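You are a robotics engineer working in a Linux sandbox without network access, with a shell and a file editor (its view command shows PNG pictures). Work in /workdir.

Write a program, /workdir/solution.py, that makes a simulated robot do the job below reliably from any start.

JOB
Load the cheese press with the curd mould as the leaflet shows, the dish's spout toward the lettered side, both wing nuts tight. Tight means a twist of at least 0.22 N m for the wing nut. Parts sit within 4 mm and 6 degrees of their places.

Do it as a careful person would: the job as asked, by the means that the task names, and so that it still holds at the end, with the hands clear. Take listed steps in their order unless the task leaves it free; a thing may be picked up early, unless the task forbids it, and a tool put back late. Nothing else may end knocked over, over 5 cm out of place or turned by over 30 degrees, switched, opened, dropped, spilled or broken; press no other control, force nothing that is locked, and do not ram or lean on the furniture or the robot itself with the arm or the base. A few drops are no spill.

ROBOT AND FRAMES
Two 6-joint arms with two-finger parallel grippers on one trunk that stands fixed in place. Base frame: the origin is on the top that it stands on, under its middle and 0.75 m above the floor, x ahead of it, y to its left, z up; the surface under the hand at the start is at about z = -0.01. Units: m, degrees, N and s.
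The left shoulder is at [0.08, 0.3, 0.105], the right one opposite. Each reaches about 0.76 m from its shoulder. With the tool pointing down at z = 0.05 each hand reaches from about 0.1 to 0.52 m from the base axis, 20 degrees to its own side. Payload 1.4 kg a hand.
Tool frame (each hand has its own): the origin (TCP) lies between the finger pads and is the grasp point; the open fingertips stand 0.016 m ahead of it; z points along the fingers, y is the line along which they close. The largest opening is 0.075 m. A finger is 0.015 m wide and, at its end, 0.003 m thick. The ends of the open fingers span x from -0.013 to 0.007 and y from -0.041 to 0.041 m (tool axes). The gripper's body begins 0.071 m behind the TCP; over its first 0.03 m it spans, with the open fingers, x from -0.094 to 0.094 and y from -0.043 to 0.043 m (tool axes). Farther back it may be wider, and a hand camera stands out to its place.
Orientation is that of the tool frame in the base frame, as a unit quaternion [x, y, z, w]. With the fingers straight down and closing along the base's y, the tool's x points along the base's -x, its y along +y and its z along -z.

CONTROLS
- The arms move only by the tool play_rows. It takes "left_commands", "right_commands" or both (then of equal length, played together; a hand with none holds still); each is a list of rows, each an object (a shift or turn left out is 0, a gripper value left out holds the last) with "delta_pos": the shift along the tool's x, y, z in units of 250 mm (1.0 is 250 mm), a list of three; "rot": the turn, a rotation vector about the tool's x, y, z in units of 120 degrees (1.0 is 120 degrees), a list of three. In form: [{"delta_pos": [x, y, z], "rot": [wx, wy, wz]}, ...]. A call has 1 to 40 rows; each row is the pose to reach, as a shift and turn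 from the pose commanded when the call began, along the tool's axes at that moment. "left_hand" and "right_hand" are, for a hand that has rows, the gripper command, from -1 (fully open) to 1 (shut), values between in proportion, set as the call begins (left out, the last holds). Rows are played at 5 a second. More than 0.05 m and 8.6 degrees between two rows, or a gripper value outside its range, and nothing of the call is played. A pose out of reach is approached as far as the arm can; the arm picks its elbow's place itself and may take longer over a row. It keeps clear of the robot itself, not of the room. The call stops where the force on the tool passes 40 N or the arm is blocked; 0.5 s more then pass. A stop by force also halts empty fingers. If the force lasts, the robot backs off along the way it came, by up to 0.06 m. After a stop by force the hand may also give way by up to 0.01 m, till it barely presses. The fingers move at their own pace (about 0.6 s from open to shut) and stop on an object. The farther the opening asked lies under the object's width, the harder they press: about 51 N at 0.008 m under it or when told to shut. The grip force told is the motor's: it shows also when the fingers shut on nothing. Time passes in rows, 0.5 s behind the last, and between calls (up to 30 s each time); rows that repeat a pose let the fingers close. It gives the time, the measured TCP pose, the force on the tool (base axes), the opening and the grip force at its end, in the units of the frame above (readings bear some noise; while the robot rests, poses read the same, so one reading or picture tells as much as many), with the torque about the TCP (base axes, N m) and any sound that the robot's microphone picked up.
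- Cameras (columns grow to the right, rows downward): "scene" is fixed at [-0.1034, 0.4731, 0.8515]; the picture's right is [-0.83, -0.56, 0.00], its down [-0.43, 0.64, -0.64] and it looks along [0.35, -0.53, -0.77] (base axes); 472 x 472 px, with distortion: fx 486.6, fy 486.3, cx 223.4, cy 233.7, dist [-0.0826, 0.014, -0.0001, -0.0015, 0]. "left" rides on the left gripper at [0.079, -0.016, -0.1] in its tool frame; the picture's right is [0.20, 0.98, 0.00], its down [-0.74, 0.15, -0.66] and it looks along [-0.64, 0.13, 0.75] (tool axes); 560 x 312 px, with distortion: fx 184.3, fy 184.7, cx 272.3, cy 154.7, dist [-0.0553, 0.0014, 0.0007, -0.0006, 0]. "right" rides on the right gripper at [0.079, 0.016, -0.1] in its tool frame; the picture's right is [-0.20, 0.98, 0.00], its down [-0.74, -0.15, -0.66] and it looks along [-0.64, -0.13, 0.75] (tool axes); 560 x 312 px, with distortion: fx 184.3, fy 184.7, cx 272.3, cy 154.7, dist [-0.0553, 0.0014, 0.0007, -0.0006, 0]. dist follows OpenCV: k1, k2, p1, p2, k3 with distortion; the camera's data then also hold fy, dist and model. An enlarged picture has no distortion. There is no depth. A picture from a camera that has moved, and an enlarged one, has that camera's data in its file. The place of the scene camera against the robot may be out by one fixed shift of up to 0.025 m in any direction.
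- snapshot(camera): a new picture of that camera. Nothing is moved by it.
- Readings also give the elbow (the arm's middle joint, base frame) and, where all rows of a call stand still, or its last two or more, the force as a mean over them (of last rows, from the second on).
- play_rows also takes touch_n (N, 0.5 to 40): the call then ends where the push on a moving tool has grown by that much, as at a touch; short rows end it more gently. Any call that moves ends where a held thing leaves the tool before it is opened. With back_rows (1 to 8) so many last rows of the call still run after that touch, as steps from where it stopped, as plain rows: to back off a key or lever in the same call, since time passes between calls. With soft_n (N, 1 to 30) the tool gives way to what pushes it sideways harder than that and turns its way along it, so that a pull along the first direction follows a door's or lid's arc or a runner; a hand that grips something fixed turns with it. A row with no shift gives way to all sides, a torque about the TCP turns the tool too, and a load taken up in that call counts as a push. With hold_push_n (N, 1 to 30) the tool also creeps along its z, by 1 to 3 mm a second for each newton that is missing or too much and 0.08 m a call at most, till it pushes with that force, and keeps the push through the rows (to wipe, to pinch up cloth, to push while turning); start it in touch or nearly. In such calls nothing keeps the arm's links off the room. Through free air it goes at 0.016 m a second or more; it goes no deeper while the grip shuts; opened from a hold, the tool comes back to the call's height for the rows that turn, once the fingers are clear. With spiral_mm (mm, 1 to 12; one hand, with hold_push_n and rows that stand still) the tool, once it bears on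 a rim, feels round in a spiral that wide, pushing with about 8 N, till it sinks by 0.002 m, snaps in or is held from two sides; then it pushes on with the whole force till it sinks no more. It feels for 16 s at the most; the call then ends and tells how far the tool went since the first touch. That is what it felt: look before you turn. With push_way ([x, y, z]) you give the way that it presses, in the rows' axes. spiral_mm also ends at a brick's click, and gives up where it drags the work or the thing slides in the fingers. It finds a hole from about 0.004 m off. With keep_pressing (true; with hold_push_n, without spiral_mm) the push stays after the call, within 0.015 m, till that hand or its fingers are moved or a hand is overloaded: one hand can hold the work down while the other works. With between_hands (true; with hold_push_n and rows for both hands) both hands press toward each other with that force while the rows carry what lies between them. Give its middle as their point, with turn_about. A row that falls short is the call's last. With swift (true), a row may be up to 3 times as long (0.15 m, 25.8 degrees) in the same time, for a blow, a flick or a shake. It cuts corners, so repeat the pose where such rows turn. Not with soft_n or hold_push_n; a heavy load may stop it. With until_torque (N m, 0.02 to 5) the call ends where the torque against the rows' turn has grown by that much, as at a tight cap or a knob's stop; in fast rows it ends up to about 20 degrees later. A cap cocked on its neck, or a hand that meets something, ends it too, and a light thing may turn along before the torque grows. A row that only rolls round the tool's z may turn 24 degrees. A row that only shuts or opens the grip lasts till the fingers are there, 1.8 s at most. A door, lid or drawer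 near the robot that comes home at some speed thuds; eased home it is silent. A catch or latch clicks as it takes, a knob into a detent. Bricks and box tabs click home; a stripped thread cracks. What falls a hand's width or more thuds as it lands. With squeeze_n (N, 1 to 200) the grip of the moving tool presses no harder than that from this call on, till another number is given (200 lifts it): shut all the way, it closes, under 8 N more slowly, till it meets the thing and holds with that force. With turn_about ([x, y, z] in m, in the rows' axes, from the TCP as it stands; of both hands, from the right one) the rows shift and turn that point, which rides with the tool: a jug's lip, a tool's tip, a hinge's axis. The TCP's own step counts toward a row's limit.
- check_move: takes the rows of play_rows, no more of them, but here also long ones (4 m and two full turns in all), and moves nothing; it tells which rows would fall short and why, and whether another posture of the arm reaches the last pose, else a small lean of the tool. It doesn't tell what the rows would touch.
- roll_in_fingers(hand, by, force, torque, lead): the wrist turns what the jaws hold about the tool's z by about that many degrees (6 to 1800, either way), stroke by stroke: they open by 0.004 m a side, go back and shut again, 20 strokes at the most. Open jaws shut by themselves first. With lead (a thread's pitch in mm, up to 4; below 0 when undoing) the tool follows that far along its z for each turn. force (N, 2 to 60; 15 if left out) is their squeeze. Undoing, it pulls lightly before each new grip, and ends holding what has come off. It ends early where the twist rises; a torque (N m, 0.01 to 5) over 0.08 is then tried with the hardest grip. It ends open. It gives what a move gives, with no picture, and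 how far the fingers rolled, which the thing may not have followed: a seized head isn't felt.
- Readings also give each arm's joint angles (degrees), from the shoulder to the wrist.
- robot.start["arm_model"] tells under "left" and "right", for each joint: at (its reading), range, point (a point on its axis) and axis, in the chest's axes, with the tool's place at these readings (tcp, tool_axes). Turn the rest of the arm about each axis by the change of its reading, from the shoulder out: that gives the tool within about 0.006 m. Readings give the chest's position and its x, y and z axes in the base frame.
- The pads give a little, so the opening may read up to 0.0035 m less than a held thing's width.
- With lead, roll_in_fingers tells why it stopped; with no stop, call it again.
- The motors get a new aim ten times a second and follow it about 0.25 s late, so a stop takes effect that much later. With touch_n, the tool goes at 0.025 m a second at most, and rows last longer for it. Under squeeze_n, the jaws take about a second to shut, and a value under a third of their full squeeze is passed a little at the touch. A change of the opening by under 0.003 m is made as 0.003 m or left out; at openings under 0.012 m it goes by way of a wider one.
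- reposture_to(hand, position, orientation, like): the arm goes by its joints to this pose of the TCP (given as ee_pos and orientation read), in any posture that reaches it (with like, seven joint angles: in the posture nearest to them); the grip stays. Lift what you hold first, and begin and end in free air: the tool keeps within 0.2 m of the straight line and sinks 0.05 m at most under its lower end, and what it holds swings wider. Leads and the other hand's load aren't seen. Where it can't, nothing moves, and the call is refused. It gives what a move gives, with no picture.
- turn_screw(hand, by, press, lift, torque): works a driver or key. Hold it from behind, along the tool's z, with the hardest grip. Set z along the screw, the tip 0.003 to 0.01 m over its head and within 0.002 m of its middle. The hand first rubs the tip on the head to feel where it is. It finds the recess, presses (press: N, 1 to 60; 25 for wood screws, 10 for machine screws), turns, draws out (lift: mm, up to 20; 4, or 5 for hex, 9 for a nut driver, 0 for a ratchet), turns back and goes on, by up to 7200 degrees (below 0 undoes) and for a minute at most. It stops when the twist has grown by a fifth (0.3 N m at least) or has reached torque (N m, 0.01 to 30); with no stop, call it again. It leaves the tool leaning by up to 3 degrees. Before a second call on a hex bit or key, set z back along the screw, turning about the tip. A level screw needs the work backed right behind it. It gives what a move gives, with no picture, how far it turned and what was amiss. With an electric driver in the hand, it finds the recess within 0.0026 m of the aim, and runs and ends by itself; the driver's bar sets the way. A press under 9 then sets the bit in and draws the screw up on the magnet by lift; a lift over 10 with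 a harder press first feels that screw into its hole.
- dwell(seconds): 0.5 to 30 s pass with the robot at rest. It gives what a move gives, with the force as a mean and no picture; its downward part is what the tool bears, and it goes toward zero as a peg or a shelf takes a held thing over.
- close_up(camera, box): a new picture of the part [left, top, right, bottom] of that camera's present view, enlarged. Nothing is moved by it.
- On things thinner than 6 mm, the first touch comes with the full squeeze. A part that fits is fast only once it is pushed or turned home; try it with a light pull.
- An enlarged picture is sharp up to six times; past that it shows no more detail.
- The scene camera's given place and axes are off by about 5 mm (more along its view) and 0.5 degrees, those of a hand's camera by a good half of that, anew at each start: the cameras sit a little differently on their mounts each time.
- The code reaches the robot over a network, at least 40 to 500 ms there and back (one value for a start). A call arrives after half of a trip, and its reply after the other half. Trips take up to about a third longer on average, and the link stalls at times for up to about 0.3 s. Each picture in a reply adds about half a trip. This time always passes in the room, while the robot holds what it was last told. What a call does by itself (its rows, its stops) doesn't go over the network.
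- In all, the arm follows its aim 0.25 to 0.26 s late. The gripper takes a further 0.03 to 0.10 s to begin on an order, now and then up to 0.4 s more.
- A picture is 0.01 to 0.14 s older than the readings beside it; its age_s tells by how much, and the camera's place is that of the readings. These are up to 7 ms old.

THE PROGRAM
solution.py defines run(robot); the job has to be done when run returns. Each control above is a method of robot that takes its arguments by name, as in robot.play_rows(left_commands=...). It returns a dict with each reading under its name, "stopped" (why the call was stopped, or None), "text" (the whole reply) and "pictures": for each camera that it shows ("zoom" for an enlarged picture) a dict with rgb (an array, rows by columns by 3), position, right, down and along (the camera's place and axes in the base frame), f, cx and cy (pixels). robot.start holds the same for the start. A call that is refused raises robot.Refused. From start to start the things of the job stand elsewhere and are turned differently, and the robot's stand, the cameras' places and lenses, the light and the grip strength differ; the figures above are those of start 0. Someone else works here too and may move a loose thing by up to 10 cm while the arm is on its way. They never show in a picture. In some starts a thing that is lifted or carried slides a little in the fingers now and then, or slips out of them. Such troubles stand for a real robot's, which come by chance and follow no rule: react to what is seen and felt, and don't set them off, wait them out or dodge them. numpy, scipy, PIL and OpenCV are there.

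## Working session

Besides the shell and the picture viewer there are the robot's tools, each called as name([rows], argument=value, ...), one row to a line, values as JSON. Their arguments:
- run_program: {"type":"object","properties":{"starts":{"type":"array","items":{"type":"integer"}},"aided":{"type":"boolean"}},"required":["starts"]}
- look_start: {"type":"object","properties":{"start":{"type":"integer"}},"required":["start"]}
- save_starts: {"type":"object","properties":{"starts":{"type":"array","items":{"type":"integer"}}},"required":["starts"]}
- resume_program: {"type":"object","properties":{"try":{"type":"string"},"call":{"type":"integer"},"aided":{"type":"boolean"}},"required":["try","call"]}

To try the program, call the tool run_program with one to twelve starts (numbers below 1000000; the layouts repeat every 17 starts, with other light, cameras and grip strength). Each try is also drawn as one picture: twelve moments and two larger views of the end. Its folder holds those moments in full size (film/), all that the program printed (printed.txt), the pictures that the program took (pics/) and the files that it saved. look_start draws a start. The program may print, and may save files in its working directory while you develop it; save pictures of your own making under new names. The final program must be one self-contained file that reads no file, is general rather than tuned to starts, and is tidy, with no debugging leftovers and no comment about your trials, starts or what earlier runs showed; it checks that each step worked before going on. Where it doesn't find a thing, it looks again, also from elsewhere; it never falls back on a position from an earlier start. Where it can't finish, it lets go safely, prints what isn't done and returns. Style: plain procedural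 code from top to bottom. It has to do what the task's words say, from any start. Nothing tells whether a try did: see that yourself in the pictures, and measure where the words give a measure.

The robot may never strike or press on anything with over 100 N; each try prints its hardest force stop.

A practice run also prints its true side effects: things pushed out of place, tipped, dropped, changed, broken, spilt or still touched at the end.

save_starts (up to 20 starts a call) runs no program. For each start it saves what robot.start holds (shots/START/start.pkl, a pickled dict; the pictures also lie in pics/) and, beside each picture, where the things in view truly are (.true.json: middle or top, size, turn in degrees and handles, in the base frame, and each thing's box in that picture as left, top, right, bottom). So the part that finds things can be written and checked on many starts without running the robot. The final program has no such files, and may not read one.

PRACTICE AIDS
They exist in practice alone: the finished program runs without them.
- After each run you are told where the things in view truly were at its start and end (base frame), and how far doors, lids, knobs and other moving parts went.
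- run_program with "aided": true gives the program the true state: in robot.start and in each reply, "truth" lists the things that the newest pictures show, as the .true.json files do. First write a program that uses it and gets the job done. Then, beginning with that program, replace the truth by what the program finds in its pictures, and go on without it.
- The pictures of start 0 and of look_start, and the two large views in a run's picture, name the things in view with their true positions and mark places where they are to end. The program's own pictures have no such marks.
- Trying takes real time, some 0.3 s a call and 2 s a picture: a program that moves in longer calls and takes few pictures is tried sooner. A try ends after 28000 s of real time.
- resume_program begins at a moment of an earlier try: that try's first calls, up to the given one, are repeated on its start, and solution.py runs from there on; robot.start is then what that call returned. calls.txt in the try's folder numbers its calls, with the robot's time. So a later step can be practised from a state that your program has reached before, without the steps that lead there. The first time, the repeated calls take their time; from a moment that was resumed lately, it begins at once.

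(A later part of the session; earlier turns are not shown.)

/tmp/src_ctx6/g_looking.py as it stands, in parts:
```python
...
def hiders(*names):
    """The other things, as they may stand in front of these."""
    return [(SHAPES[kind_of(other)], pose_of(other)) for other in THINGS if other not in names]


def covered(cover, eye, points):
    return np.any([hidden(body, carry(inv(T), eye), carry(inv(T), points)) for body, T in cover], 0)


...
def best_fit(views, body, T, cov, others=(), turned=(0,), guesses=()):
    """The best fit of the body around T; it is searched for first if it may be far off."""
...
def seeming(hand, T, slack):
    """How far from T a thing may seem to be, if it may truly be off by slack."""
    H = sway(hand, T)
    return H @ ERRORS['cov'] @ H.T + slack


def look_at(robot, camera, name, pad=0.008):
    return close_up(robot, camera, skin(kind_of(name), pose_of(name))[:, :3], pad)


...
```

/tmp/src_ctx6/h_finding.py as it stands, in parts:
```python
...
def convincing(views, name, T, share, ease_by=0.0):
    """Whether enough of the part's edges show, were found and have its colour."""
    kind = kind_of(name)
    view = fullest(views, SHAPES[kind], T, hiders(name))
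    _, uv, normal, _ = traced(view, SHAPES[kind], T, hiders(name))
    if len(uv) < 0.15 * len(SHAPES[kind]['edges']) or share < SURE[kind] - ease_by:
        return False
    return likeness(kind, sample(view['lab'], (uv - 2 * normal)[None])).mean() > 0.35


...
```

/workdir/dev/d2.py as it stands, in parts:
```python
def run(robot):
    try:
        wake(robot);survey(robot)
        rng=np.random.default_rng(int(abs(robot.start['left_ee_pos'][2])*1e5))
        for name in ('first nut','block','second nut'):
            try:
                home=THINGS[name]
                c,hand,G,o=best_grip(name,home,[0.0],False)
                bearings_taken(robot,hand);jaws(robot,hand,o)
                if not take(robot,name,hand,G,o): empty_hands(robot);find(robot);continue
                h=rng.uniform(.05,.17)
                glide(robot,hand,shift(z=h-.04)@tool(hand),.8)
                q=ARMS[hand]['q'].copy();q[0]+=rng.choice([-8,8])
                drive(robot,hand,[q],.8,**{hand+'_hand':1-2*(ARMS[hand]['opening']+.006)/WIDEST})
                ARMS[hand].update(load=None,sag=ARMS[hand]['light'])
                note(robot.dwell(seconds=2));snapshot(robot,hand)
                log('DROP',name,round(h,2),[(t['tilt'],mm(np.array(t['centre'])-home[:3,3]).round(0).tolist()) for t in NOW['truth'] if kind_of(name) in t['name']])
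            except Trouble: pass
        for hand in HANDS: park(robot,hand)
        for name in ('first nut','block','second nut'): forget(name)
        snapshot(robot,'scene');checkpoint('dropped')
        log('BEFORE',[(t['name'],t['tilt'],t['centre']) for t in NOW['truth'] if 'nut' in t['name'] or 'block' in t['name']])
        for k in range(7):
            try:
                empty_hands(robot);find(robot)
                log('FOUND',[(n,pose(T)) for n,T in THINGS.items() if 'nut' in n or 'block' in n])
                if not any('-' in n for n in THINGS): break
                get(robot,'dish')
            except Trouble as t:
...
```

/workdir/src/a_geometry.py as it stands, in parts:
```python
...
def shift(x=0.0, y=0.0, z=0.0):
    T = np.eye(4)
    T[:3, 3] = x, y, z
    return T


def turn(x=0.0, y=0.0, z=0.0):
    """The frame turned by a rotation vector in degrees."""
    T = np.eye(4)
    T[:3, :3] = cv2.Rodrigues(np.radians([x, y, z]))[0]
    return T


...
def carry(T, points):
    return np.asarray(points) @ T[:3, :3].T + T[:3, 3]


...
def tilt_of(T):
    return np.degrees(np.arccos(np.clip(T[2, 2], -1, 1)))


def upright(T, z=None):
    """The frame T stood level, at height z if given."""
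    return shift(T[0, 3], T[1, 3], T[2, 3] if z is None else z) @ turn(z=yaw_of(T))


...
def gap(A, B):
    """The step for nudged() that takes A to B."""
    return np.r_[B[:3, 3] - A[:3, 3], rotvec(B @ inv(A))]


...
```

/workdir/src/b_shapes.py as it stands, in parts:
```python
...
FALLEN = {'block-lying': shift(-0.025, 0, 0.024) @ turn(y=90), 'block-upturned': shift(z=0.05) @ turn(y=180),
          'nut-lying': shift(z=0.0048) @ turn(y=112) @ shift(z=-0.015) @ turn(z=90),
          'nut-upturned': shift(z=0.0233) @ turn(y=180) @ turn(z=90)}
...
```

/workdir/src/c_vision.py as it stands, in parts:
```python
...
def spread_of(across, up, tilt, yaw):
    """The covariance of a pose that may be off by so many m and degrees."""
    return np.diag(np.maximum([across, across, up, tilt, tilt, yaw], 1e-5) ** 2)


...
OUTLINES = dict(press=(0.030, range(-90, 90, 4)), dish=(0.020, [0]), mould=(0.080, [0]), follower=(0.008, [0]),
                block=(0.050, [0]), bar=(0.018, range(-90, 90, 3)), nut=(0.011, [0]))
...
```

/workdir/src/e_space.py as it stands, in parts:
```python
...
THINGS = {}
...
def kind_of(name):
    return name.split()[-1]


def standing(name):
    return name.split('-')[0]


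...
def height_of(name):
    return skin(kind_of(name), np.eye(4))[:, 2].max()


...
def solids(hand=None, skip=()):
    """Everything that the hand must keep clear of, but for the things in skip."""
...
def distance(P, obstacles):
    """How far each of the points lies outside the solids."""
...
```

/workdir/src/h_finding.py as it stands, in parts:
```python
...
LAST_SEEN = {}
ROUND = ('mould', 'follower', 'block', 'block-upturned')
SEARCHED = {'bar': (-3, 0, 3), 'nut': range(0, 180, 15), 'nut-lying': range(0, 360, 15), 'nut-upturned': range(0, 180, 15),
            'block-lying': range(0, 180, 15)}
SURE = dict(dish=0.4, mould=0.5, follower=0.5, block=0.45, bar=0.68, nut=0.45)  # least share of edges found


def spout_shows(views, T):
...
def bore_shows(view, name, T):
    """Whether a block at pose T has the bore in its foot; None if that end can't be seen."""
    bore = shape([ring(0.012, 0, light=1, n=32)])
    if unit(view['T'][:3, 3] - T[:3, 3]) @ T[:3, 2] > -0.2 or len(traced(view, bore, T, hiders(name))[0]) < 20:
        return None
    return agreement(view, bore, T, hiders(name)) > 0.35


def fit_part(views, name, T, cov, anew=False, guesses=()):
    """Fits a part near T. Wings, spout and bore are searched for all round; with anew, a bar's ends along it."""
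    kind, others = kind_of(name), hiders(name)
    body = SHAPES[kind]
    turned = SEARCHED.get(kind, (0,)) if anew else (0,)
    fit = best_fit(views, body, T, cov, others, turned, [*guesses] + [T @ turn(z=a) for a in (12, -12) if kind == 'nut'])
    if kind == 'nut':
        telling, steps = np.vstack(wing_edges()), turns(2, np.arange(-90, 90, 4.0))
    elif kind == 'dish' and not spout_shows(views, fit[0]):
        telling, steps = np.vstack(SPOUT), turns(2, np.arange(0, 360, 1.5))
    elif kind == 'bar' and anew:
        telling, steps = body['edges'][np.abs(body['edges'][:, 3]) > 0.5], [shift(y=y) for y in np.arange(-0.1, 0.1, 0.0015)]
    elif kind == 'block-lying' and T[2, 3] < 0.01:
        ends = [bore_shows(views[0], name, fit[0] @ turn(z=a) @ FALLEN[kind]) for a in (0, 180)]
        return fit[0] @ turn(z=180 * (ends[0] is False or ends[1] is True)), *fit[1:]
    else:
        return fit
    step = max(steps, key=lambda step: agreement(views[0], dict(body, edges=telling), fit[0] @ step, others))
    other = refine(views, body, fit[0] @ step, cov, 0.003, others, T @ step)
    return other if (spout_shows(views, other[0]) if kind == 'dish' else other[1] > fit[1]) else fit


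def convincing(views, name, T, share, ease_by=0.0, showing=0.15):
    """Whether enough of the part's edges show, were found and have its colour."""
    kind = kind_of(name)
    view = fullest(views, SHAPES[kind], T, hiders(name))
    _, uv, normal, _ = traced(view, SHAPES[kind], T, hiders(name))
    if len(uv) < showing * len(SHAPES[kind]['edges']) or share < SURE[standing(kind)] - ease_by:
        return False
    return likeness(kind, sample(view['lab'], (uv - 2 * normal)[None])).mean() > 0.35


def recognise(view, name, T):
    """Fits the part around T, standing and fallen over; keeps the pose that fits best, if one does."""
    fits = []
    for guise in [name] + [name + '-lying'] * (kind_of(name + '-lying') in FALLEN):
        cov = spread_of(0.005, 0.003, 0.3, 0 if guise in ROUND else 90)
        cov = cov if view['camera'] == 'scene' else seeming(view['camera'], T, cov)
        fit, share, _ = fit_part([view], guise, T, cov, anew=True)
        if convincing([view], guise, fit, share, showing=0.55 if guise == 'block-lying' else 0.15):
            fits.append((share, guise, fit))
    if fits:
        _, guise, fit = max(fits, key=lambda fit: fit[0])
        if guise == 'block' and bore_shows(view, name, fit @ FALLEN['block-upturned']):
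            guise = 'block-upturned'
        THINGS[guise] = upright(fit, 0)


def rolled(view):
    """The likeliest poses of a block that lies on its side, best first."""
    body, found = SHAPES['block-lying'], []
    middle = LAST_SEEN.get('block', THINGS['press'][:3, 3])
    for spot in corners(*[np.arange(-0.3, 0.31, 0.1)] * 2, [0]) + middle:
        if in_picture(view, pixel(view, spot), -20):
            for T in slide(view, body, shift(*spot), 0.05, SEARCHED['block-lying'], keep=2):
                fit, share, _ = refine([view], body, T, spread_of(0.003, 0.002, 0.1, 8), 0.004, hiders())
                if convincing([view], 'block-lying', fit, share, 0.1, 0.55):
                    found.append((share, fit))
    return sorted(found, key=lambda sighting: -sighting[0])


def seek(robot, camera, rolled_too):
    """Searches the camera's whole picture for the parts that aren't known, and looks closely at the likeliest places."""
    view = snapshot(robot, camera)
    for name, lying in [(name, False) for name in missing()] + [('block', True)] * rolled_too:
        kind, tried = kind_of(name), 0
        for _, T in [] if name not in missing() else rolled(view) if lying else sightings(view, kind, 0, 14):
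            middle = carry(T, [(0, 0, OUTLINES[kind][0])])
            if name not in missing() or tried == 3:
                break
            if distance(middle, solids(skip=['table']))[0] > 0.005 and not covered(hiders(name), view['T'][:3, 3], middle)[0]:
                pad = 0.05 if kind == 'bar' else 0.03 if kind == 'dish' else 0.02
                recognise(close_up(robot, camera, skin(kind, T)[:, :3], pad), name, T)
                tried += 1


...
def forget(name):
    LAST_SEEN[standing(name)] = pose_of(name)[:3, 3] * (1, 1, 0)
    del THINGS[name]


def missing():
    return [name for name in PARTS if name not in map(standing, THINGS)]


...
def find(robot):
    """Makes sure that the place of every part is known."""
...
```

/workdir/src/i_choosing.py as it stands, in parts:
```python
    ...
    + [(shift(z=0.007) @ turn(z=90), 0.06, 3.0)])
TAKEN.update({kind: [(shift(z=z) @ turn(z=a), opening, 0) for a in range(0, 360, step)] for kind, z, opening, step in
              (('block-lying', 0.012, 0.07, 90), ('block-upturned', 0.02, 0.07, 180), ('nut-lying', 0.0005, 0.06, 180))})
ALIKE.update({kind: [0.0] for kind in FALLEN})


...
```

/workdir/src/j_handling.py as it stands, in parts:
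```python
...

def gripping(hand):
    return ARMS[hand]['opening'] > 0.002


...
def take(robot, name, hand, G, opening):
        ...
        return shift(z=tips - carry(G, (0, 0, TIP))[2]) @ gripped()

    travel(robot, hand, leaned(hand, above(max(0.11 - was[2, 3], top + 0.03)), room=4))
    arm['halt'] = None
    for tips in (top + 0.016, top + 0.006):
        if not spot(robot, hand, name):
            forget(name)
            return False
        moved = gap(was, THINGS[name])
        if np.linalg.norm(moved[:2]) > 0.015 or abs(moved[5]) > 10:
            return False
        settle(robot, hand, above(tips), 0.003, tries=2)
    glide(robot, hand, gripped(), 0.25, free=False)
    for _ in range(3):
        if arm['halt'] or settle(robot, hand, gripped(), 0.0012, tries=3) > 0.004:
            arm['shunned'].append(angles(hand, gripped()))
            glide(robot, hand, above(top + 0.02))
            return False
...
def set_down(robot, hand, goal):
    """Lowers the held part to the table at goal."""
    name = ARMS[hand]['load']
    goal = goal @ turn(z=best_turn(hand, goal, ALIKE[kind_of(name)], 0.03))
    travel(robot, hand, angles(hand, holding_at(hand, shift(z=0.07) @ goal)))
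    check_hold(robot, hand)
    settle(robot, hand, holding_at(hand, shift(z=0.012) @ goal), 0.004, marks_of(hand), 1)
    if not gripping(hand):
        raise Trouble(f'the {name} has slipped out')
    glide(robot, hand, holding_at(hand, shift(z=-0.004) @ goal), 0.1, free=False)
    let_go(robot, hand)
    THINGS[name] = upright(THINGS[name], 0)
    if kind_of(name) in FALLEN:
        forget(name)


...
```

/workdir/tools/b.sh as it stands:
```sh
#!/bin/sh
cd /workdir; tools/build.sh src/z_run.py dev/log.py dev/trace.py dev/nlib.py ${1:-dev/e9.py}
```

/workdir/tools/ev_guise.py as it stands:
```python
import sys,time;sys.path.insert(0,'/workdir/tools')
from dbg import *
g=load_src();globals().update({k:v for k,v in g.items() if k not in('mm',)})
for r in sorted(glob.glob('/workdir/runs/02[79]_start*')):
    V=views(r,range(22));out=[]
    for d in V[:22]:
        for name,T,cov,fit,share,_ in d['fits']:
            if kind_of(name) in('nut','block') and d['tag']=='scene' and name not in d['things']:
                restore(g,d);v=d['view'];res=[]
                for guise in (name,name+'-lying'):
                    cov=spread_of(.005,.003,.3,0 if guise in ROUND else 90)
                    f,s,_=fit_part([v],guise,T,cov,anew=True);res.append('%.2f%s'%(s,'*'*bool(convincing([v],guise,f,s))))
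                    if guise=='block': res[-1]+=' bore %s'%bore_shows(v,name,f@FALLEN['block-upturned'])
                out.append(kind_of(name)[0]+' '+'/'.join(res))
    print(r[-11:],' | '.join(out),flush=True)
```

View /tmp/a.png

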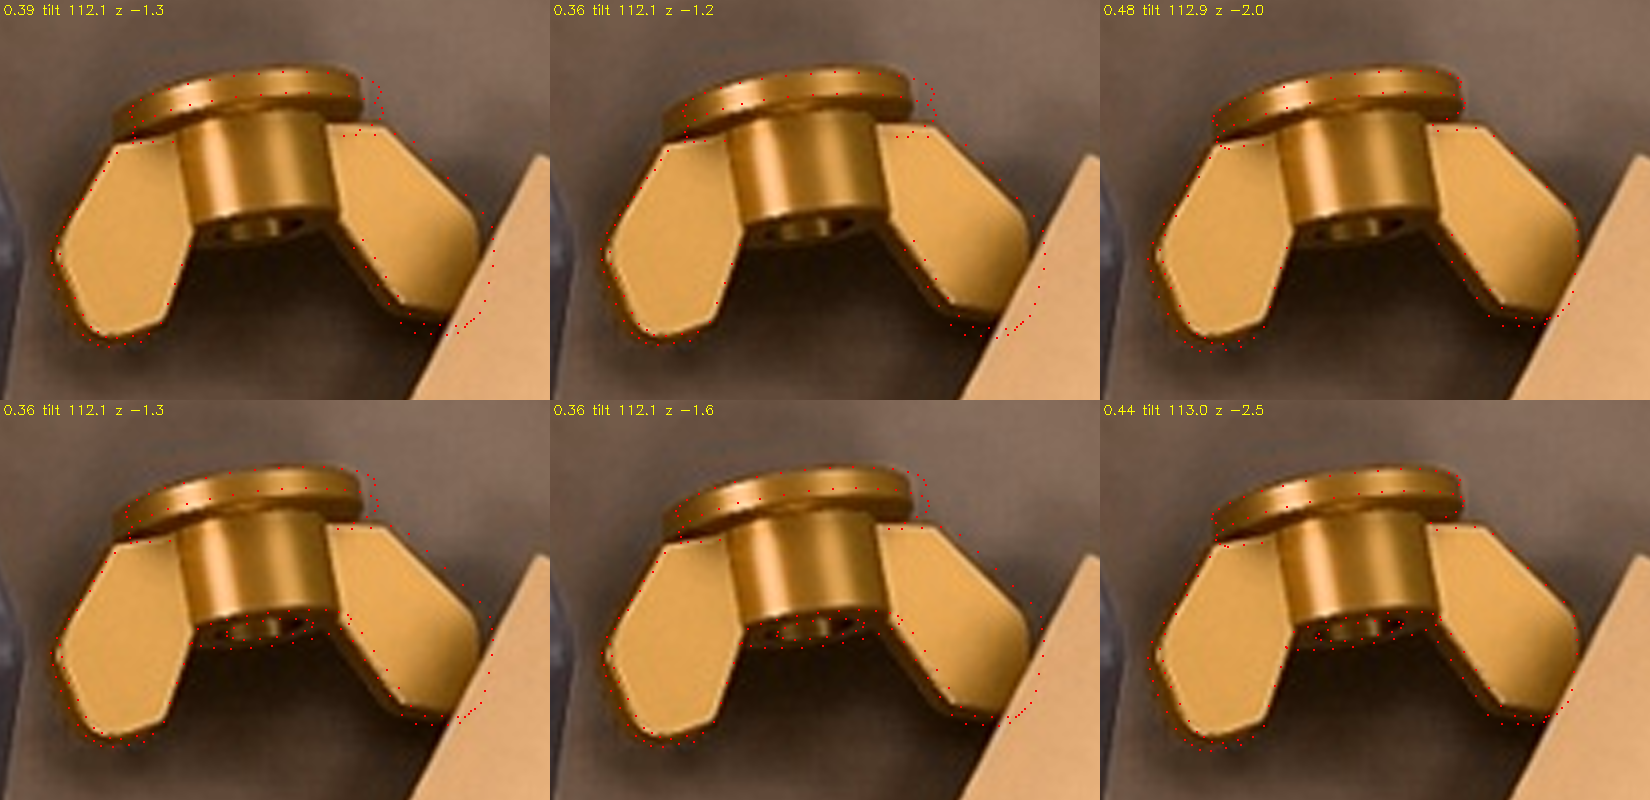

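```bash
cd /workdir && grep -hE "block-lying share" runs/030_start{0,3,7,12,13,15}/log.txt | awk '{for(i=1;i<=NF;i++) if($i=="share") printf "%s ", $(i+1)}'; echo; python3 - <<'E'
import sys;sys.path.insert(0,'tools');from sub import *
sub('src/h_finding.py',
("'nut-lying': range(0, 360, 15)","'nut-lying': range(0, 360, 6)"),
("""bar=0.68, nut=0.45)  # least share of edges found
""","""bar=0.68, nut=0.45)  # least share of edges found
SURE.update({'block-lying': 0.48, 'block-upturned': 0.45, 'nut-lying': 0.38, 'nut-upturned': 0.45})
"""),
("SURE[standing(kind)]","SURE[kind]"),
("""    fit = best_fit(views, body, T, cov, others, turned, [*guesses] + [T @ turn(z=a) for a in (12, -12) if kind == 'nut'])
""","""    guesses = [*guesses] + [T @ turn(z=a) for a in (12, -12) if standing(kind) == 'nut']
    fit = best_fit(views, body, T, cov, others, turned, guesses)
"""))
cut('src/h_finding.py','def recognise(','def rolled(','''def vacant(kind, T):
    """Whether no known thing stands where the middle of a part at T would be."""
    return distance(carry(T, [(0, 0, height_of(kind) / 2)]), solids(skip=['table']))[0] > 0.005


def recognise(view, name, T):
    """Fits the part around T, standing and fallen over; keeps the pose that fits best, if one does."""
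    fits = []
    for guise in [name] + [name + way for way in ('-lying', '-upturned') if kind_of(name + way) in SEARCHED]:
        cov = spread_of(0.005, 0.003, 0.3, 0 if guise in ROUND else 90)
        cov = cov if view['camera'] == 'scene' else seeming(view['camera'], T, cov)
        fit, share, _ = fit_part([view], guise, T, cov, anew=True)
        if convincing([view], guise, fit, share, showing=0.55 if guise == 'block-lying' else 0.15):
            fits.append((share, guise, fit))
    if fits:
        _, guise, fit = max(fits, key=lambda fit: fit[0])
        if vacant(kind_of(guise), upright(fit, 0)):
            THINGS[guise] = upright(fit, 0)


''')
sub('src/h_finding.py',
("""            middle = carry(T, [(0, 0, OUTLINES[kind][0])])
            if name not in missing() or tried == 3:
                break
            if distance(middle, solids(skip=['table']))[0] > 0.005 and not covered(hiders(name), view['T'][:3, 3], middle)[0]:
""","""            if name not in missing() or tried == 3:
                break
            if vacant(kind, T) and not covered(hiders(name), view['T'][:3, 3], carry(T, [(0, 0, OUTLINES[kind][0])]))[0]:
"""))
sub('src/j_handling.py',
("""        moved = gap(was, THINGS[name])
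""","""        if name == 'block' and name in LAST_SEEN and bore_shows(look_at(robot, hand, name), name, THINGS[name] @ FALLEN['block-upturned']):
            THINGS['block-upturned'] = THINGS.pop(name)
            return False
        moved = gap(was, THINGS[name])
"""),
("""    THINGS[name] = upright(THINGS[name], 0)
    if kind_of(name) in FALLEN:
        forget(name)
""","""    THINGS[name] = upright(THINGS[name], 0)
    if tilt_of(goal) > 10:
        forget(name)
"""))
E
sed -n '/^def sightings/,$p' src/c_vision.py | head -3; cat src/k_screwing.py
```

```text
0.37 0.32 0.54 0.64 0.63 0.59 0.69 0.71 0.15 0.29 0.13 0.32 0.40 0.42 0.21 0.29 0.15 0.34 0.41 0.41 0.13 0.38 0.15 0.24 0.16 0.63 0.68 0.69 0.62 0.60 0.60 0.67 0.71 0.56 0.63 0.64 0.67 0.75 0.80 0.17 0.16 0.24 0.23 0.48 0.26 0.14 0.17 0.63 0.19 0.50 0.18 0.63 0.65 0.69 0.66 0.67 0.64 0.64 0.63 0.23 0.38 0.19 0.15 0.38 0.00 0.00 0.37 0.62 0.63 0.65 0.63 0.71 0.74 0.43 0.20 0.11 0.16 0.24 0.60 0.67 0.69 0.60 0.67 0.70 0.11 0.16 0.09 0.27 0.27 0.32 0.11 0.51 0.17 0.23 0.22 0.32 0.16 0.16 0.21 0.27 0.16 0.68 0.60 0.62 0.60 0.64 0.61 0.20 0.49 0.29 0.12 0.15 0.21 0.28 0.12 0.37 0.14 
def sightings(view, kind, table, count):
    """The likeliest places of a part anywhere on the table, as (score, pose), best first."""
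    z, turns = OUTLINES[kind]


# ---------------------------------------------------------------- the wing nuts

PITCH = 0.00125
BITE = 0.0016  # how far a nut drops over its rod's end before the thread takes
RUN_DOWN = 360 * (ROD_TOP - BITE - SEAT['bar'][1] - height_of('bar')) / PITCH  # degrees from there to the level bar
TURNED = {}  # how many degrees each nut has gone since
CLEAR_OF_WINGS = 0.06
ASKEW = 32  # degrees by which the wings may stand off the jaws' faces while these grip the hub
# Twists in N m as read, with the wrist's friction of up to 0.15 in them.
SNUG, TIGHT, AMPLE = 0.25, 0.40, 0.50


def start_thread(robot, name):
    """Sets the held nut on its rod and turns it till a pull doesn't take it off."""
    hand = holder(name)
    arm, TURNED[name] = ARMS[hand], 0.0
    for radius in (0.002, 0.004, 0.005, 0.006):
        found = strain(hand, name, seat_of(name) @ turns(2, ANY_TURN) @ inv(arm['hold']), arm['release'], 0.004)
        _, half, middle = min((worst - half / 10, half, middle) for half in (30, 40, 50)
                              for worst, middle in zip(over_swing(found, half), ANY_TURN))
        seat = line_up(robot, hand, middle + half, 0.005)
        lower(robot, hand, seat, -0.005)
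        stir(robot, hand, seat, radius)
        pressed = upright(seat, pose_of(name)[2, 3] - 0.005)
        swing = [pressed @ turn(z=-angle) for angle in range(0, 2 * half + 1, 5)]
        drive(robot, hand, [angles(hand, holding_at(hand, T)) for T in swing], free=False)
        down = lifted(hand, swing[-1])
        if lower(robot, hand, swing[-1], down + 0.011) < down + 0.004:
            lower(robot, hand, upright(pose_of(name)), 0)
            return let_go(robot, hand)
        glide(robot, hand, holding_at(hand, shift(z=0.03) @ swing[-1]))
    raise Trouble(f'the {name} does not take on its thread')


def on_rod(robot, hand, name, press_too=False):
    """Finds how the nut sits on its rod; False if it doesn't show there."""
    views = [look_at(robot, hand, name, 0.012)]
    if press_too:
        sight_press(robot, hand, views)
    for slack, anew in ((spread_of(0.0002, 0.0005, 0.3, 90), False), (spread_of(0.0005, 0.002, 0.3, 90), True)):
        height = np.clip(THINGS[name][2, 3], ROD_TOP - 0.015, ROD_TOP)
        THINGS[name] = shift(*seat_of(name)[:2, 3], height) @ turn(z=yaw_of(THINGS[name]))
        if observe(hand, name, slack, views, anew):
            return True
    return not press_too and on_rod(robot, hand, name, True)


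def best_stroke(name, short):
    """The hand that turns the nut most easily, its tool's lean, and the middle and half width of its strokes.

    A short stroke begins square to two flats of the hub, best to those where the fingers come next to the wings.
    """
    leans, middles, choices = np.arange(-35, 36, 5.0), yaw_of(THINGS[name]) + ANY_TURN, []
    tools = shift(*seat_of(name)[:2, 3], THINGS[name][2, 3] + 0.006) @ turns(2, middles)[:, None] @ leaning(leans)
    for hand in HANDS:
        found = strain(hand, name, tools, CLEAR_OF_WINGS, 0.003, ['bar', 'press']) + (leans / 25) ** 2
        for half in (10, 20) if short else (40, 50, 60):
            poor = [{160: 0, 30: 1.5}.get((a + half) % 180, np.inf) if short else 0 for a in ANY_TURN]
            total = over_swing(found, half) - half / 5 + np.c_[poor]
            m, n = np.unravel_index(np.argmin(total), total.shape)
            choices.append((total[m, n], hand, leans[n], middles[m], half))
    return min(choices)[1:]


def over_nut(name, stroke, angle, rise=0.0):
    """Joint readings with the jaws at the nut's hub or so high above, at that angle of the stroke."""
    hand, lean, middle, _ = stroke
    foot = THINGS[name][:3, 3]
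    return leaned(hand, shift(*foot + (0.006 + rise) * UP) @ turn(z=middle + angle) @ leaning(lean), foot, 2.0)


def reach_nut(robot, name, short=False):
    """Takes the better hand over the nut and gives its stroke; None if the nut doesn't show on its rod."""
    bearings_taken(robot, best_stroke(name, short)[0])
    stroke = best_stroke(name, short)
    hand, half = stroke[0], stroke[3]
    jaws(robot, hand, CLEAR_OF_WINGS)
    for angle in (0, min(half, 30), -min(half, 30)):
        travel(robot, hand, over_nut(name, stroke, angle, 0.035))
        if on_rod(robot, hand, name, True):
            return stroke
    return None


def twist(hand):
    return NOW[hand + '_wrist_torque'][2]


def leave_nut(robot, hand, name):
    jaws(robot, hand, CLEAR_OF_WINGS)
    on_rod(robot, hand, name)
    glide(robot, hand, shift(z=0.04) @ tool(hand))


def screw_down(robot, name, stroke, most):
    """Turns the nut by its hub, stroke by stroke, by so many degrees; True if it came to resist before that."""
    hand, lean, middle, half = stroke

    def swung():
        return wrap(yaw_of(tool(hand) @ inv(leaning(lean))) - middle)

    def wings():
        return yaw_of(THINGS[name]) - middle

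    def swing(to, rise=0.0):
        return [over_nut(name, stroke, angle, rise) for angle in np.linspace(swung(), to, int(abs(to - swung()) / 7.2) + 2)[1:]]

    turned, snug, rise = 0.0, False, 0.03
    for _ in range(int(most / 50) + 5):
        were = wings()
        trailing = (were - half + ASKEW) % 180
        first = half if trailing < 195 - 2 * half else half + trailing - 180
        drive(robot, hand, swing(first, rise), 1.45, wait=3, **jaws_at(hand, CLEAR_OF_WINGS))
        if rise:
            glide(robot, hand, tool(hand, over_nut(name, stroke, first)), 0.25)
        seen, rise = on_rod(robot, hand, name), 0.0
        slip = wrap(2 * (wings() - were)) / 2
        turned -= slip
        if not seen or turned > most - 10:
            break
        if abs(slip) > 15:
            continue
        settle(robot, hand, tool(hand, over_nut(name, stroke, first)), 0.0025, tries=2)
        before, askew = swung(), wrap(2 * (wings() - swung())) / 2
        path = swing(max(-half, first - most + turned), -0.001)
        snug = not drive(robot, hand, path, 1.45, False, 5, until_torque=0.35, **jaws_at(hand, 0)) or twist(hand) > SNUG
        # The shutting jaws square the nut to the nearest flats of its eight-sided hub.
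        gone = before - swung() + (askew - np.copysign(22.5, askew)) * (ARMS[hand]['opening'] < 0.02)
        turned += gone
        THINGS[name] = THINGS[name] @ shift(z=-PITCH * gone / 360) @ turn(z=-gone)
        if snug or turned > most - 10:
            break
    TURNED[name] += turned
    leave_nut(robot, hand, name)
    return snug


def pair_nuts():
    """Gives each nut the rod that it is more easily brought to."""
    one, other = PARTS[5:]
    totals = []
    for _ in range(2):
        totals.append(sum(min(best_grip(name, seat_of(name), ANY_TURN, True)[0], 9) for name in (one, other)))
        THINGS[one], THINGS[other] = THINGS[other], THINGS[one]
    if totals[1] < totals[0]:
        THINGS[one], THINGS[other] = THINGS[other], THINGS[one]


def run_down(robot, name):
    """Turns the first nut down to the level bar's top, the second till it is snug; False if it isn't on its rod."""
    goal = RUN_DOWN + (900 if name == PARTS[-1] else -150)
    for _ in range(6):
        stroke, before = reach_nut(robot, name), TURNED.setdefault(name, 0.0)
        if stroke is None:
            forget(name)
            return False
        snug = screw_down(robot, name, stroke, goal - before)
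        if TURNED[name] > goal - 30 or snug and not before + 45 < TURNED[name] < RUN_DOWN - 700:
            return True
    raise Trouble(f'the {name} does not run down its thread')


def nip(robot, name):
    """Turns the nut on in short steps till it is amply tight or the stroke ends; gives the greatest twist."""
    for _ in range(3):
        were = yaw_of(THINGS[name])
        stroke = reach_nut(robot, name, short=True)
        slip = wrap(2 * (yaw_of(THINGS[name]) - were)) / 2
        if stroke and abs(slip) < 7:
            break
    else:
        raise Trouble(f'the {name} does not show on its rod')
    hand, half, most = stroke[0], stroke[3], 0.0
    drive(robot, hand, [over_nut(name, stroke, slip + half, 0.03)])
    glide(robot, hand, tool(hand, over_nut(name, stroke, slip + half)), 0.25)
    on_rod(robot, hand, name)
    settle(robot, hand, tool(hand, over_nut(name, stroke, slip + half)), 0.002, tries=2)
    jaws(robot, hand, 0)
    for angle in range(half - 4, -half - 1, -4):
        drive(robot, hand, [over_nut(name, stroke, slip + angle, -0.001)], free=False)
        most = max(most, twist(hand))
        if most > AMPLE:
            break
    leave_nut(robot, hand, name)
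    return most


def tighten(robot):
    """Tightens the nuts by turns, since each loads or eases the other, till three in a row were tight."""
    firm, why = 0, 'the nuts do not get tight'
    for name in PARTS[5:] * 8:
        try:
            most = nip(robot, name)
            stroke = most < SNUG and reach_nut(robot, name)
            if stroke:
                screw_down(robot, name, stroke, 540)
        except Trouble as trouble:
            most, why = 0.0, trouble
        firm = firm + 1 if most > TIGHT else 0
        if firm == 3:
            return
    raise Trouble(why)
```

```bash
cd /workdir && python3 - <<'E'
import sys;sys.path.insert(0,'tools');from sub import *
sub('src/j_handling.py',
("""        if name == 'block' and name in LAST_SEEN and bore_shows(look_at(robot, hand, name), name, THINGS[name] @ FALLEN['block-upturned']):
""","""        if name == 'block' and name in LAST_SEEN and bore_on_top(robot, hand):
"""),
("""def gripping(hand):""","""def bore_on_top(robot, hand):
    return bore_shows(look_at(robot, hand, 'block'), 'block', THINGS['block'] @ FALLEN['block-upturned'])


def gripping(hand):"""))
sub('src/i_choosing.py',
("""TAKEN.update({kind: [(shift(z=z) @ turn(z=a), opening, 0) for a in range(0, 360, step)] for kind, z, opening, step in
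              (('block-lying', 0.012, 0.07, 90), ('block-upturned', 0.02, 0.07, 180), ('nut-lying', 0.0005, 0.06, 180))})
""","""TAKEN.update({kind: [(shift(z=z) @ turn(z=a), opening, 0) for a in range(0, 360, step)] for kind, z, opening, step in
              (('block-lying', 0.012, 0.07, 90), ('block-upturned', 0.02, 0.07, 180),
               ('nut-lying', 0.0005, 0.06, 180), ('nut-upturned', 0.003, 0.06, 180))})
"""))
s=open('dev/d2.py').read()
s=s.replace("for name in ('first nut','block','second nut'):\n            try:\n","for name in ('first nut','second nut')*4:\n            try:\n                if name not in THINGS: continue\n")
s=s.replace("            except Trouble: pass\n        for hand","                forget(name);find(robot)\n            except Trouble: pass\n        for hand")
s=s.replace("        for name in ('first nut','block','second nut'): forget(name)\n","").replace("uniform(.05,.17)","uniform(.10,.135)")
open('dev/d3.py','w').write(s)
E
tools/b.sh dev/d3.py && python3 -c "import solution" && sed -i 's/(name,name+.-lying.)/(name,name+"-upturned") if "nut" in name else ()/' tools/ev_guise.py && python3 tools/ev_guise.py | sed 's/b  *| //g'
```

```text
/027_start1 n 0.66*/0.19 | n 0.53*/0.19
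027_start11 n 0.59*/0.18 | n 0.09/0.08 | n 0.14/0.18 | n 0.62*/0.23
027_start16 n 0.70*/0.34
027_start17 n 0.64*/0.19 | n 0.51*/0.21
027_start20 n 0.64*/0.24 | n 0.61*/0.18
027_start23 n 0.58*/0.22 | n 0.50*/0.24
027_start24 n 0.63*/0.23 | n 0.68*/0.22
027_start25 n 0.62*/0.20 | n 0.59*/0.27
027_start27 n 0.62*/0.18 | n 0.65*/0.15 | b 
027_start30 n 0.68*/0.26
027_start32 n 0.65*/0.28 | n 0.58*/0.17
/027_start5 n 0.64*/0.35 | n 0.56*/0.34
/029_start0 n 0.65*/0.22 | n 0.60*/0.20
029_start12 n 0.61*/0.21 | n 0.09/0.09 | n 0.25/0.08
029_start15 n 0.58*/0.23 | n 0.57*/0.26
/029_start2 n 0.59*/0.27 | n 0.58*/0.18
/029_start4 n 0.60*/0.22 | n 0.59*/0.17
/029_start6 n 0.54*/0.27 | n 0.62*/0.22
/029_start8 n 0.58*/0.23 | n 0.20/0.23 | n 0.21/0.13 | n 0.55*/0.20
/029_start9 n 0.57*/0.23 | n 0.67*/0.23
```

run_program(starts=[0,2,4,6,9,14,15,11], aided=true)

```text
start 0: the program ran to its end; ended at 344 s after 162 calls; force stops 0; side effects: none; picture: runs/031_start0/film.png
truly, at the start (base frame, m): whey dish middle [0.312, 0.274, 0.0], turned -94.0 degrees; curd mould middle [0.341, 0.089, 0.03], turned -20.0 degrees; follower plate middle [0.294, -0.221, 0.004], turned -179.0 degrees; pressure block middle [0.182, -0.227, 0.015], turned 88.0 degrees; press bar middle [0.294, -0.397, -0.001], turned -66.0 degrees; wing nut middle [0.372, -0.166, 0.002], turned 91.0 degrees; wing nut middle [0.414, -0.288, 0.002], turned 56.0 degrees; cheese press leaflet middle [0.563, -0.078, 0.123], turned -85.0 degrees
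truly, at the end (base frame, m): whey dish middle [0.312, 0.274, 0.0], turned -94.0 degrees; curd mould middle [0.341, 0.089, 0.03], turned -20.0 degrees; follower plate middle [0.294, -0.221, 0.004], turned -179.0 degrees; pressure block middle [0.182, -0.227, 0.015], turned 88.0 degrees; press bar middle [0.294, -0.397, -0.001], turned -66.0 degrees; wing nut middle [0.354, -0.178, 0.002], turned 115.0 degrees; wing nut middle [0.213, -0.41, 0.002], turned 137.0 degrees

start 2: the program ran to its end; ended at 484 s after 196 calls; force stops 0; side effects: none; picture: runs/031_start2/film.png
truly, at the start (base frame, m): whey dish middle [0.216, 0.334, 0.005], turned 38.0 degrees; curd mould middle [0.416, 0.234, 0.035], turned 81.0 degrees; follower plate middle [0.491, -0.1, 0.009], turned 47.0 degrees; pressure block middle [0.347, -0.135, 0.02], turned -6.0 degrees; press bar middle [0.178, -0.189, 0.004], turned -65.0 degrees; wing nut middle [0.212, 0.042, 0.007], turned -51.0 degrees; wing nut middle [0.286, -0.21, 0.007], turned -45.0 degrees; cheese press leaflet middle [0.605, 0.216, 0.128], turned -78.0 degrees
truly, at the end (base frame, m): whey dish middle [0.216, 0.334, 0.005], turned 38.0 degrees; curd mould middle [0.416, 0.234, 0.035], turned 81.0 degrees; follower plate middle [0.491, -0.1, 0.009], turned 47.0 degrees; pressure block middle [0.347, -0.135, 0.02], turned -6.0 degrees; press bar middle [0.178, -0.189, 0.004], turned -65.0 degrees; wing nut middle [0.223, 0.05, 0.007], turned -56.0 degrees; wing nut middle [0.28, -0.203, 0.007], turned -45.0 degrees

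start 4: the program ran to its end; ended at 294 s after 115 calls; force stops 0; side effects: none; picture: runs/031_start4/film.png
truly, at the start (base frame, m): whey dish middle [0.278, 0.055, 0.007], turned -131.0 degrees; curd mould middle [0.167, -0.159, 0.037], turned -108.0 degrees; follower plate middle [0.471, -0.394, 0.011], turned 101.0 degrees; pressure block middle [0.163, -0.571, 0.022], turned 123.0 degrees; press bar middle [0.224, -0.468, 0.006], turned -5.0 degrees; wing nut middle [0.429, -0.191, 0.009], turned 112.0 degrees; wing nut middle [0.434, -0.576, 0.009], turned 146.0 degrees
truly, at the end (base frame, m): whey dish middle [0.278, 0.055, 0.007], turned -131.0 degrees; curd mould middle [0.167, -0.159, 0.037], turned -108.0 degrees; follower plate middle [0.471, -0.394, 0.011], turned 101.0 degrees; pressure block middle [0.163, -0.571, 0.022], turned 123.0 degrees; press bar middle [0.224, -0.468, 0.006], turned -5.0 degrees; wing nut middle [0.202, -0.048, 0.009], turned -122.0 degrees; wing nut middle [0.545, -0.675, 0.005], turned 2.0 degrees

start 6: the program ran to its end; ended at 375 s after 168 calls; force stops 0; side effects: none; picture: runs/031_start6/film.png
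truly, at the start (base frame, m): whey dish middle [0.147, -0.069, 0.007], turned -71.0 degrees; curd mould middle [0.38, 0.159, 0.037], turned 143.0 degrees; follower plate middle [0.306, -0.33, 0.011], turned -6.0 degrees; pressure block middle [0.411, -0.24, 0.022], turned -104.0 degrees; press bar middle [0.115, -0.509, 0.006], turned 43.0 degrees; wing nut middle [0.429, -0.129, 0.009], turned -135.0 degrees; wing nut middle [0.155, -0.194, 0.009], turned -38.0 degrees; cheese press leaflet middle [0.643, -0.129, 0.13], turned -103.0 degrees
truly, at the end (base frame, m): whey dish middle [0.148, -0.068, 0.007], turned -70.0 degrees; curd mould middle [0.38, 0.159, 0.037], turned 143.0 degrees; follower plate middle [0.306, -0.33, 0.011], turned -6.0 degrees; pressure block middle [0.411, -0.24, 0.022], turned -104.0 degrees; press bar middle [0.115, -0.509, 0.006], turned 43.0 degrees; wing nut middle [0.424, -0.131, 0.009], turned -133.0 degrees; wing nut middle [0.124, -0.15, 0.009], turned -70.0 degrees

start 9: the program ran to its end; ended at 457 s after 197 calls; force stops 0; side effects: none; picture: runs/031_start9/film.png
truly, at the start (base frame, m): whey dish middle [0.268, 0.385, 0.007], turned -104.0 degrees; curd mould middle [0.404, 0.231, 0.037], turned -8.0 degrees; follower plate middle [0.158, 0.162, 0.011], turned -61.0 degrees; pressure block middle [0.452, -0.141, 0.022], turned -19.0 degrees; press bar middle [0.398, -0.293, 0.006], turned -138.0 degrees; wing nut middle [0.32, -0.112, 0.008], turned 109.0 degrees; wing nut middle [0.137, -0.003, 0.008], turned 156.0 degrees; cheese press leaflet middle [0.602, 0.217, 0.129], turned -76.0 degrees
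truly, at the end (base frame, m): whey dish middle [0.268, 0.385, 0.007], turned -104.0 degrees; curd mould middle [0.404, 0.231, 0.037], turned -8.0 degrees; follower plate middle [0.158, 0.162, 0.011], turned -61.0 degrees; pressure block middle [0.452, -0.141, 0.022], turned -19.0 degrees; press bar middle [0.398, -0.293, 0.006], turned -138.0 degrees; wing nut middle [0.318, -0.117, 0.008], turned 112.0 degrees; wing nut middle [0.169, -0.02, 0.008], turned 155.0 degrees

start 14: the program ran to its end; ended at 657 s after 265 calls; force stops 4, the hardest at 43 N; side effects: none; picture: runs/031_start14/film.png
truly, at the start (base frame, m): whey dish middle [0.407, 0.375, 0.005], turned 44.0 degrees; curd mould middle [0.403, 0.202, 0.035], turned 90.0 degrees; follower plate middle [0.416, -0.012, 0.009], turned 60.0 degrees; pressure block middle [0.032, -0.123, 0.02], turned 11.0 degrees; press bar middle [0.255, -0.346, 0.004], turned -4.0 degrees; wing nut middle [0.193, -0.18, 0.007], turned -123.0 degrees; wing nut middle [0.392, -0.185, 0.007], turned 37.0 degrees; cheese press leaflet middle [0.624, -0.076, 0.128], turned -87.0 degrees
truly, at the end (base frame, m): whey dish middle [0.407, 0.375, 0.005], turned 44.0 degrees; curd mould middle [0.403, 0.202, 0.035], turned 90.0 degrees; follower plate middle [0.416, -0.012, 0.009], turned 60.0 degrees; pressure block middle [0.032, -0.123, 0.02], turned 11.0 degrees; press bar middle [0.255, -0.346, 0.004], turned -4.0 degrees; wing nut middle [0.194, -0.175, 0.007], turned -123.0 degrees; wing nut middle [0.242, -0.196, 0.007], turned 43.0 degrees

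start 15: the program ran to its end; ended at 612 s after 272 calls; force stops 0; side effects: none; picture: runs/031_start15/film.png
truly, at the start (base frame, m): whey dish middle [0.283, 0.343, 0.004], turned -28.0 degrees; curd mould middle [0.448, 0.205, 0.034], turned -88.0 degrees; follower plate middle [0.473, -0.035, 0.008], turned -94.0 degrees; pressure block middle [0.174, -0.14, 0.019], turned -104.0 degrees; press bar middle [0.479, -0.296, 0.003], turned 93.0 degrees; wing nut middle [0.46, 0.102, 0.005], turned -112.0 degrees; wing nut middle [0.269, -0.125, 0.005], turned 44.0 degrees; cheese press leaflet middle [0.692, 0.096, 0.127], turned -90.0 degrees
truly, at the end (base frame, m): whey dish middle [0.283, 0.343, 0.004], turned -28.0 degrees; curd mould middle [0.448, 0.205, 0.034], turned -88.0 degrees; follower plate middle [0.473, -0.035, 0.008], turned -94.0 degrees; pressure block middle [0.174, -0.14, 0.019], turned -104.0 degrees; press bar middle [0.479, -0.296, 0.003], turned 93.0 degrees; wing nut middle [0.155, 0.153, 0.006], turned 162.0 degrees; wing nut middle [0.269, -0.123, 0.006], turned 41.0 degrees

start 11: the program ran to its end; ended at 393 s after 201 calls; force stops 0; side effects: none; picture: runs/031_start11/film.png
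truly, at the start (base frame, m): whey dish middle [0.296, 0.28, 0.0], turned -126.0 degrees; curd mould middle [0.151, 0.051, 0.03], turned 113.0 degrees; follower plate middle [0.13, -0.117, 0.004], turned -88.0 degrees; pressure block middle [0.332, -0.166, 0.015], turned 48.0 degrees; press bar middle [0.465, -0.113, -0.001], turned 62.0 degrees; wing nut middle [0.208, -0.378, 0.002], turned -30.0 degrees; wing nut middle [0.265, -0.231, 0.002], turned 80.0 degrees; cheese press leaflet middle [0.662, 0.064, 0.123], turned -92.0 degrees
truly, at the end (base frame, m): whey dish middle [0.296, 0.28, 0.0], turned -126.0 degrees; curd mould middle [0.151, 0.051, 0.03], turned 113.0 degrees; follower plate middle [0.13, -0.117, 0.004], turned -88.0 degrees; pressure block middle [0.332, -0.166, 0.015], turned 48.0 degrees; press bar middle [0.465, -0.113, -0.001], turned 62.0 degrees; wing nut middle [0.2, -0.372, 0.002], turned -21.0 degrees; wing nut middle [0.249, -0.232, 0.002], turned 107.0 degrees
```

```bash
cd /workdir && for s in 0 2 4 6 9 11 14 15; do echo "== $s"; grep -E "BEFORE|AFTER|TROUBLE|raised|take .*-|Error|STOP" runs/031_start$s/log.txt | sed -e "s/('pressure block'[^)]*), //; s/wing //g" | cut -c1-170 | uniq -s 9; done
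```

```text
== 0
[ 287.9] BEFORE [('nut', 0, [0.354, -0.178, 0.002]), ('nut', 112, [0.376, -0.29, -0.002])]
[ 287.9] raised second nut-lying 5.0 [ 210.  -420.    17.5] y40.0 t70.0
[ 317.8] take second nut-lying True
[ 343.7] AFTER [('nut', 0, [0.354, -0.178, 0.002]), ('nut', 0, [0.213, -0.41, 0.002])]
== 2
[ 237.0]   note STOP stopped in row 9 (left hand): the held thing left the tool; the commanded pose is now the measured one | time: 237.0 left_ee_pos: [0.2214, 0.0538, 0.
[ 484.0] BEFORE [('nut', 0, [0.223, 0.05, 0.007]), ('nut', 0, [0.28, -0.203, 0.007])]
[ 484.0] AFTER [('nut', 0, [0.223, 0.05, 0.007]), ('nut', 0, [0.28, -0.203, 0.007])]
== 4
[ 196.0] BEFORE [('nut', 112, [0.434, -0.19, 0.005]), ('nut', 121, [0.545, -0.675, 0.005])]
[ 196.0] raised first nut-lying 6.5 [210. -60.  17.] y-40.0 t65.0
[ 234.1] take first nut-lying True
[ 260.8] raised second nut-lying inf False
[ 260.8] TROUBLE the second nut-lying is out of reach
[ 260.8] raised second nut-lying inf False
[ 260.8] TROUBLE the second nut-lying is out of reach
[ 260.8] raised second nut-lying inf False
[ 260.8] TROUBLE the second nut-lying is out of reach
[ 260.8] raised second nut-lying inf False
[ 260.8] TROUBLE the second nut-lying is out of reach
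[ 260.8] raised second nut-lying inf False
[ 260.8] TROUBLE the second nut-lying is out of reach
[ 260.8] raised second nut-lying inf False
[ 260.8] TROUBLE the second nut-lying is out of reach
[ 293.6] AFTER [('nut', 0, [0.202, -0.048, 0.009]), ('nut', 121, [0.545, -0.675, 0.005])]
== 6
[ 373.9] BEFORE [('nut', 0, [0.424, -0.131, 0.009]), ('nut', 0, [0.124, -0.15, 0.009])]
[ 373.9] AFTER [('nut', 0, [0.424, -0.131, 0.009]), ('nut', 0, [0.124, -0.15, 0.009])]
== 9
[ 457.0] BEFORE [('nut', 0, [0.318, -0.117, 0.008]), ('nut', 0, [0.169, -0.02, 0.008])]
[ 457.0] AFTER [('nut', 0, [0.318, -0.117, 0.008]), ('nut', 0, [0.169, -0.02, 0.008])]
== 11
[ 392.1] BEFORE [('nut', 0, [0.2, -0.372, 0.002]), ('nut', 0, [0.249, -0.232, 0.002])]
[ 392.1] AFTER [('nut', 0, [0.2, -0.372, 0.002]), ('nut', 0, [0.249, -0.232, 0.002])]
== 14
[ 276.0] BEFORE [('nut', 0, [0.194, -0.175, 0.007]), ('nut', 112, [0.344, -0.155, 0.003])]
[ 276.0] raised second nut-lying 15.4 [ 270.  -240.     5.6] y80.0 t0.0
[ 337.5] take second nut-lying False
[ 337.5] raised second nut-lying 17.1 [ 270.  -240.     5.6] y80.0 t0.0
[ 366.8]    note STOP stopped in row 9 (right hand): the force on the tool passed its limit at 42 N (the readings are from after the stop); the commanded pose is now the 
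[ 371.6]   note STOP stopped in row 13 (right hand): the force on the tool passed its limit at 43 N (the readings are from after the stop); the commanded pose is now the 
[ 375.5] take second nut-lying False
[ 375.5] raised second nut-lying 19.7 [ 390. -180.   18.] y0.0 t75.0
[ 451.2] take second nut-lying True
[ 451.2] TROUBLE the left arm cannot reach so far
[ 466.8] raised second nut-lying 17.5 [ 270.  -240.     5.6] y100.0 t0.0
[ 513.7]    note STOP stopped in row 9 (right hand): the force on the tool passed its limit at 42 N (the readings are from after the stop); the commanded pose is now the 
[ 518.5]    note STOP stopped in row 9 (right hand): the force on the tool passed its limit at 41 N (the readings are from after the stop); the commanded pose is now the 
[ 533.9] take second nut-lying False
[ 533.9] raised second nut-lying 17.1 [ 270.  -240.     5.6] y80.0 t0.0
[ 583.9] take second nut-lying True
[ 597.6] raised second nut-lying 4.6 [ 270.  -180.    17.5] y-40.0 t70.0
[ 622.9] take second nut-lying True
[ 656.9] AFTER [('nut', 0, [0.194, -0.175, 0.007]), ('nut', 0, [0.242, -0.196, 0.007])]
== 15
[ 457.5] BEFORE [('nut', 121, [0.48, 0.095, 0.002]), ('nut', 0, [0.269, -0.123, 0.006])]
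[ 457.5] raised first nut-lying 11.4 [150.  120.    5.6] y40.0 t0.0
[ 521.6] take first nut-lying True
[ 536.6] raised first nut-lying 6.0 [150. 180.  17.] y80.0 t65.0
[ 562.6] take first nut-lying True
[ 578.6] raised second nut-lying 9.4 [150.  120.    5.6] y-140.0 t0.0
[ 595.5] take second nut-lying False
[ 612.0] AFTER [('nut', 0, [0.155, 0.153, 0.006]), ('nut', 0, [0.269, -0.123, 0.006])]
```

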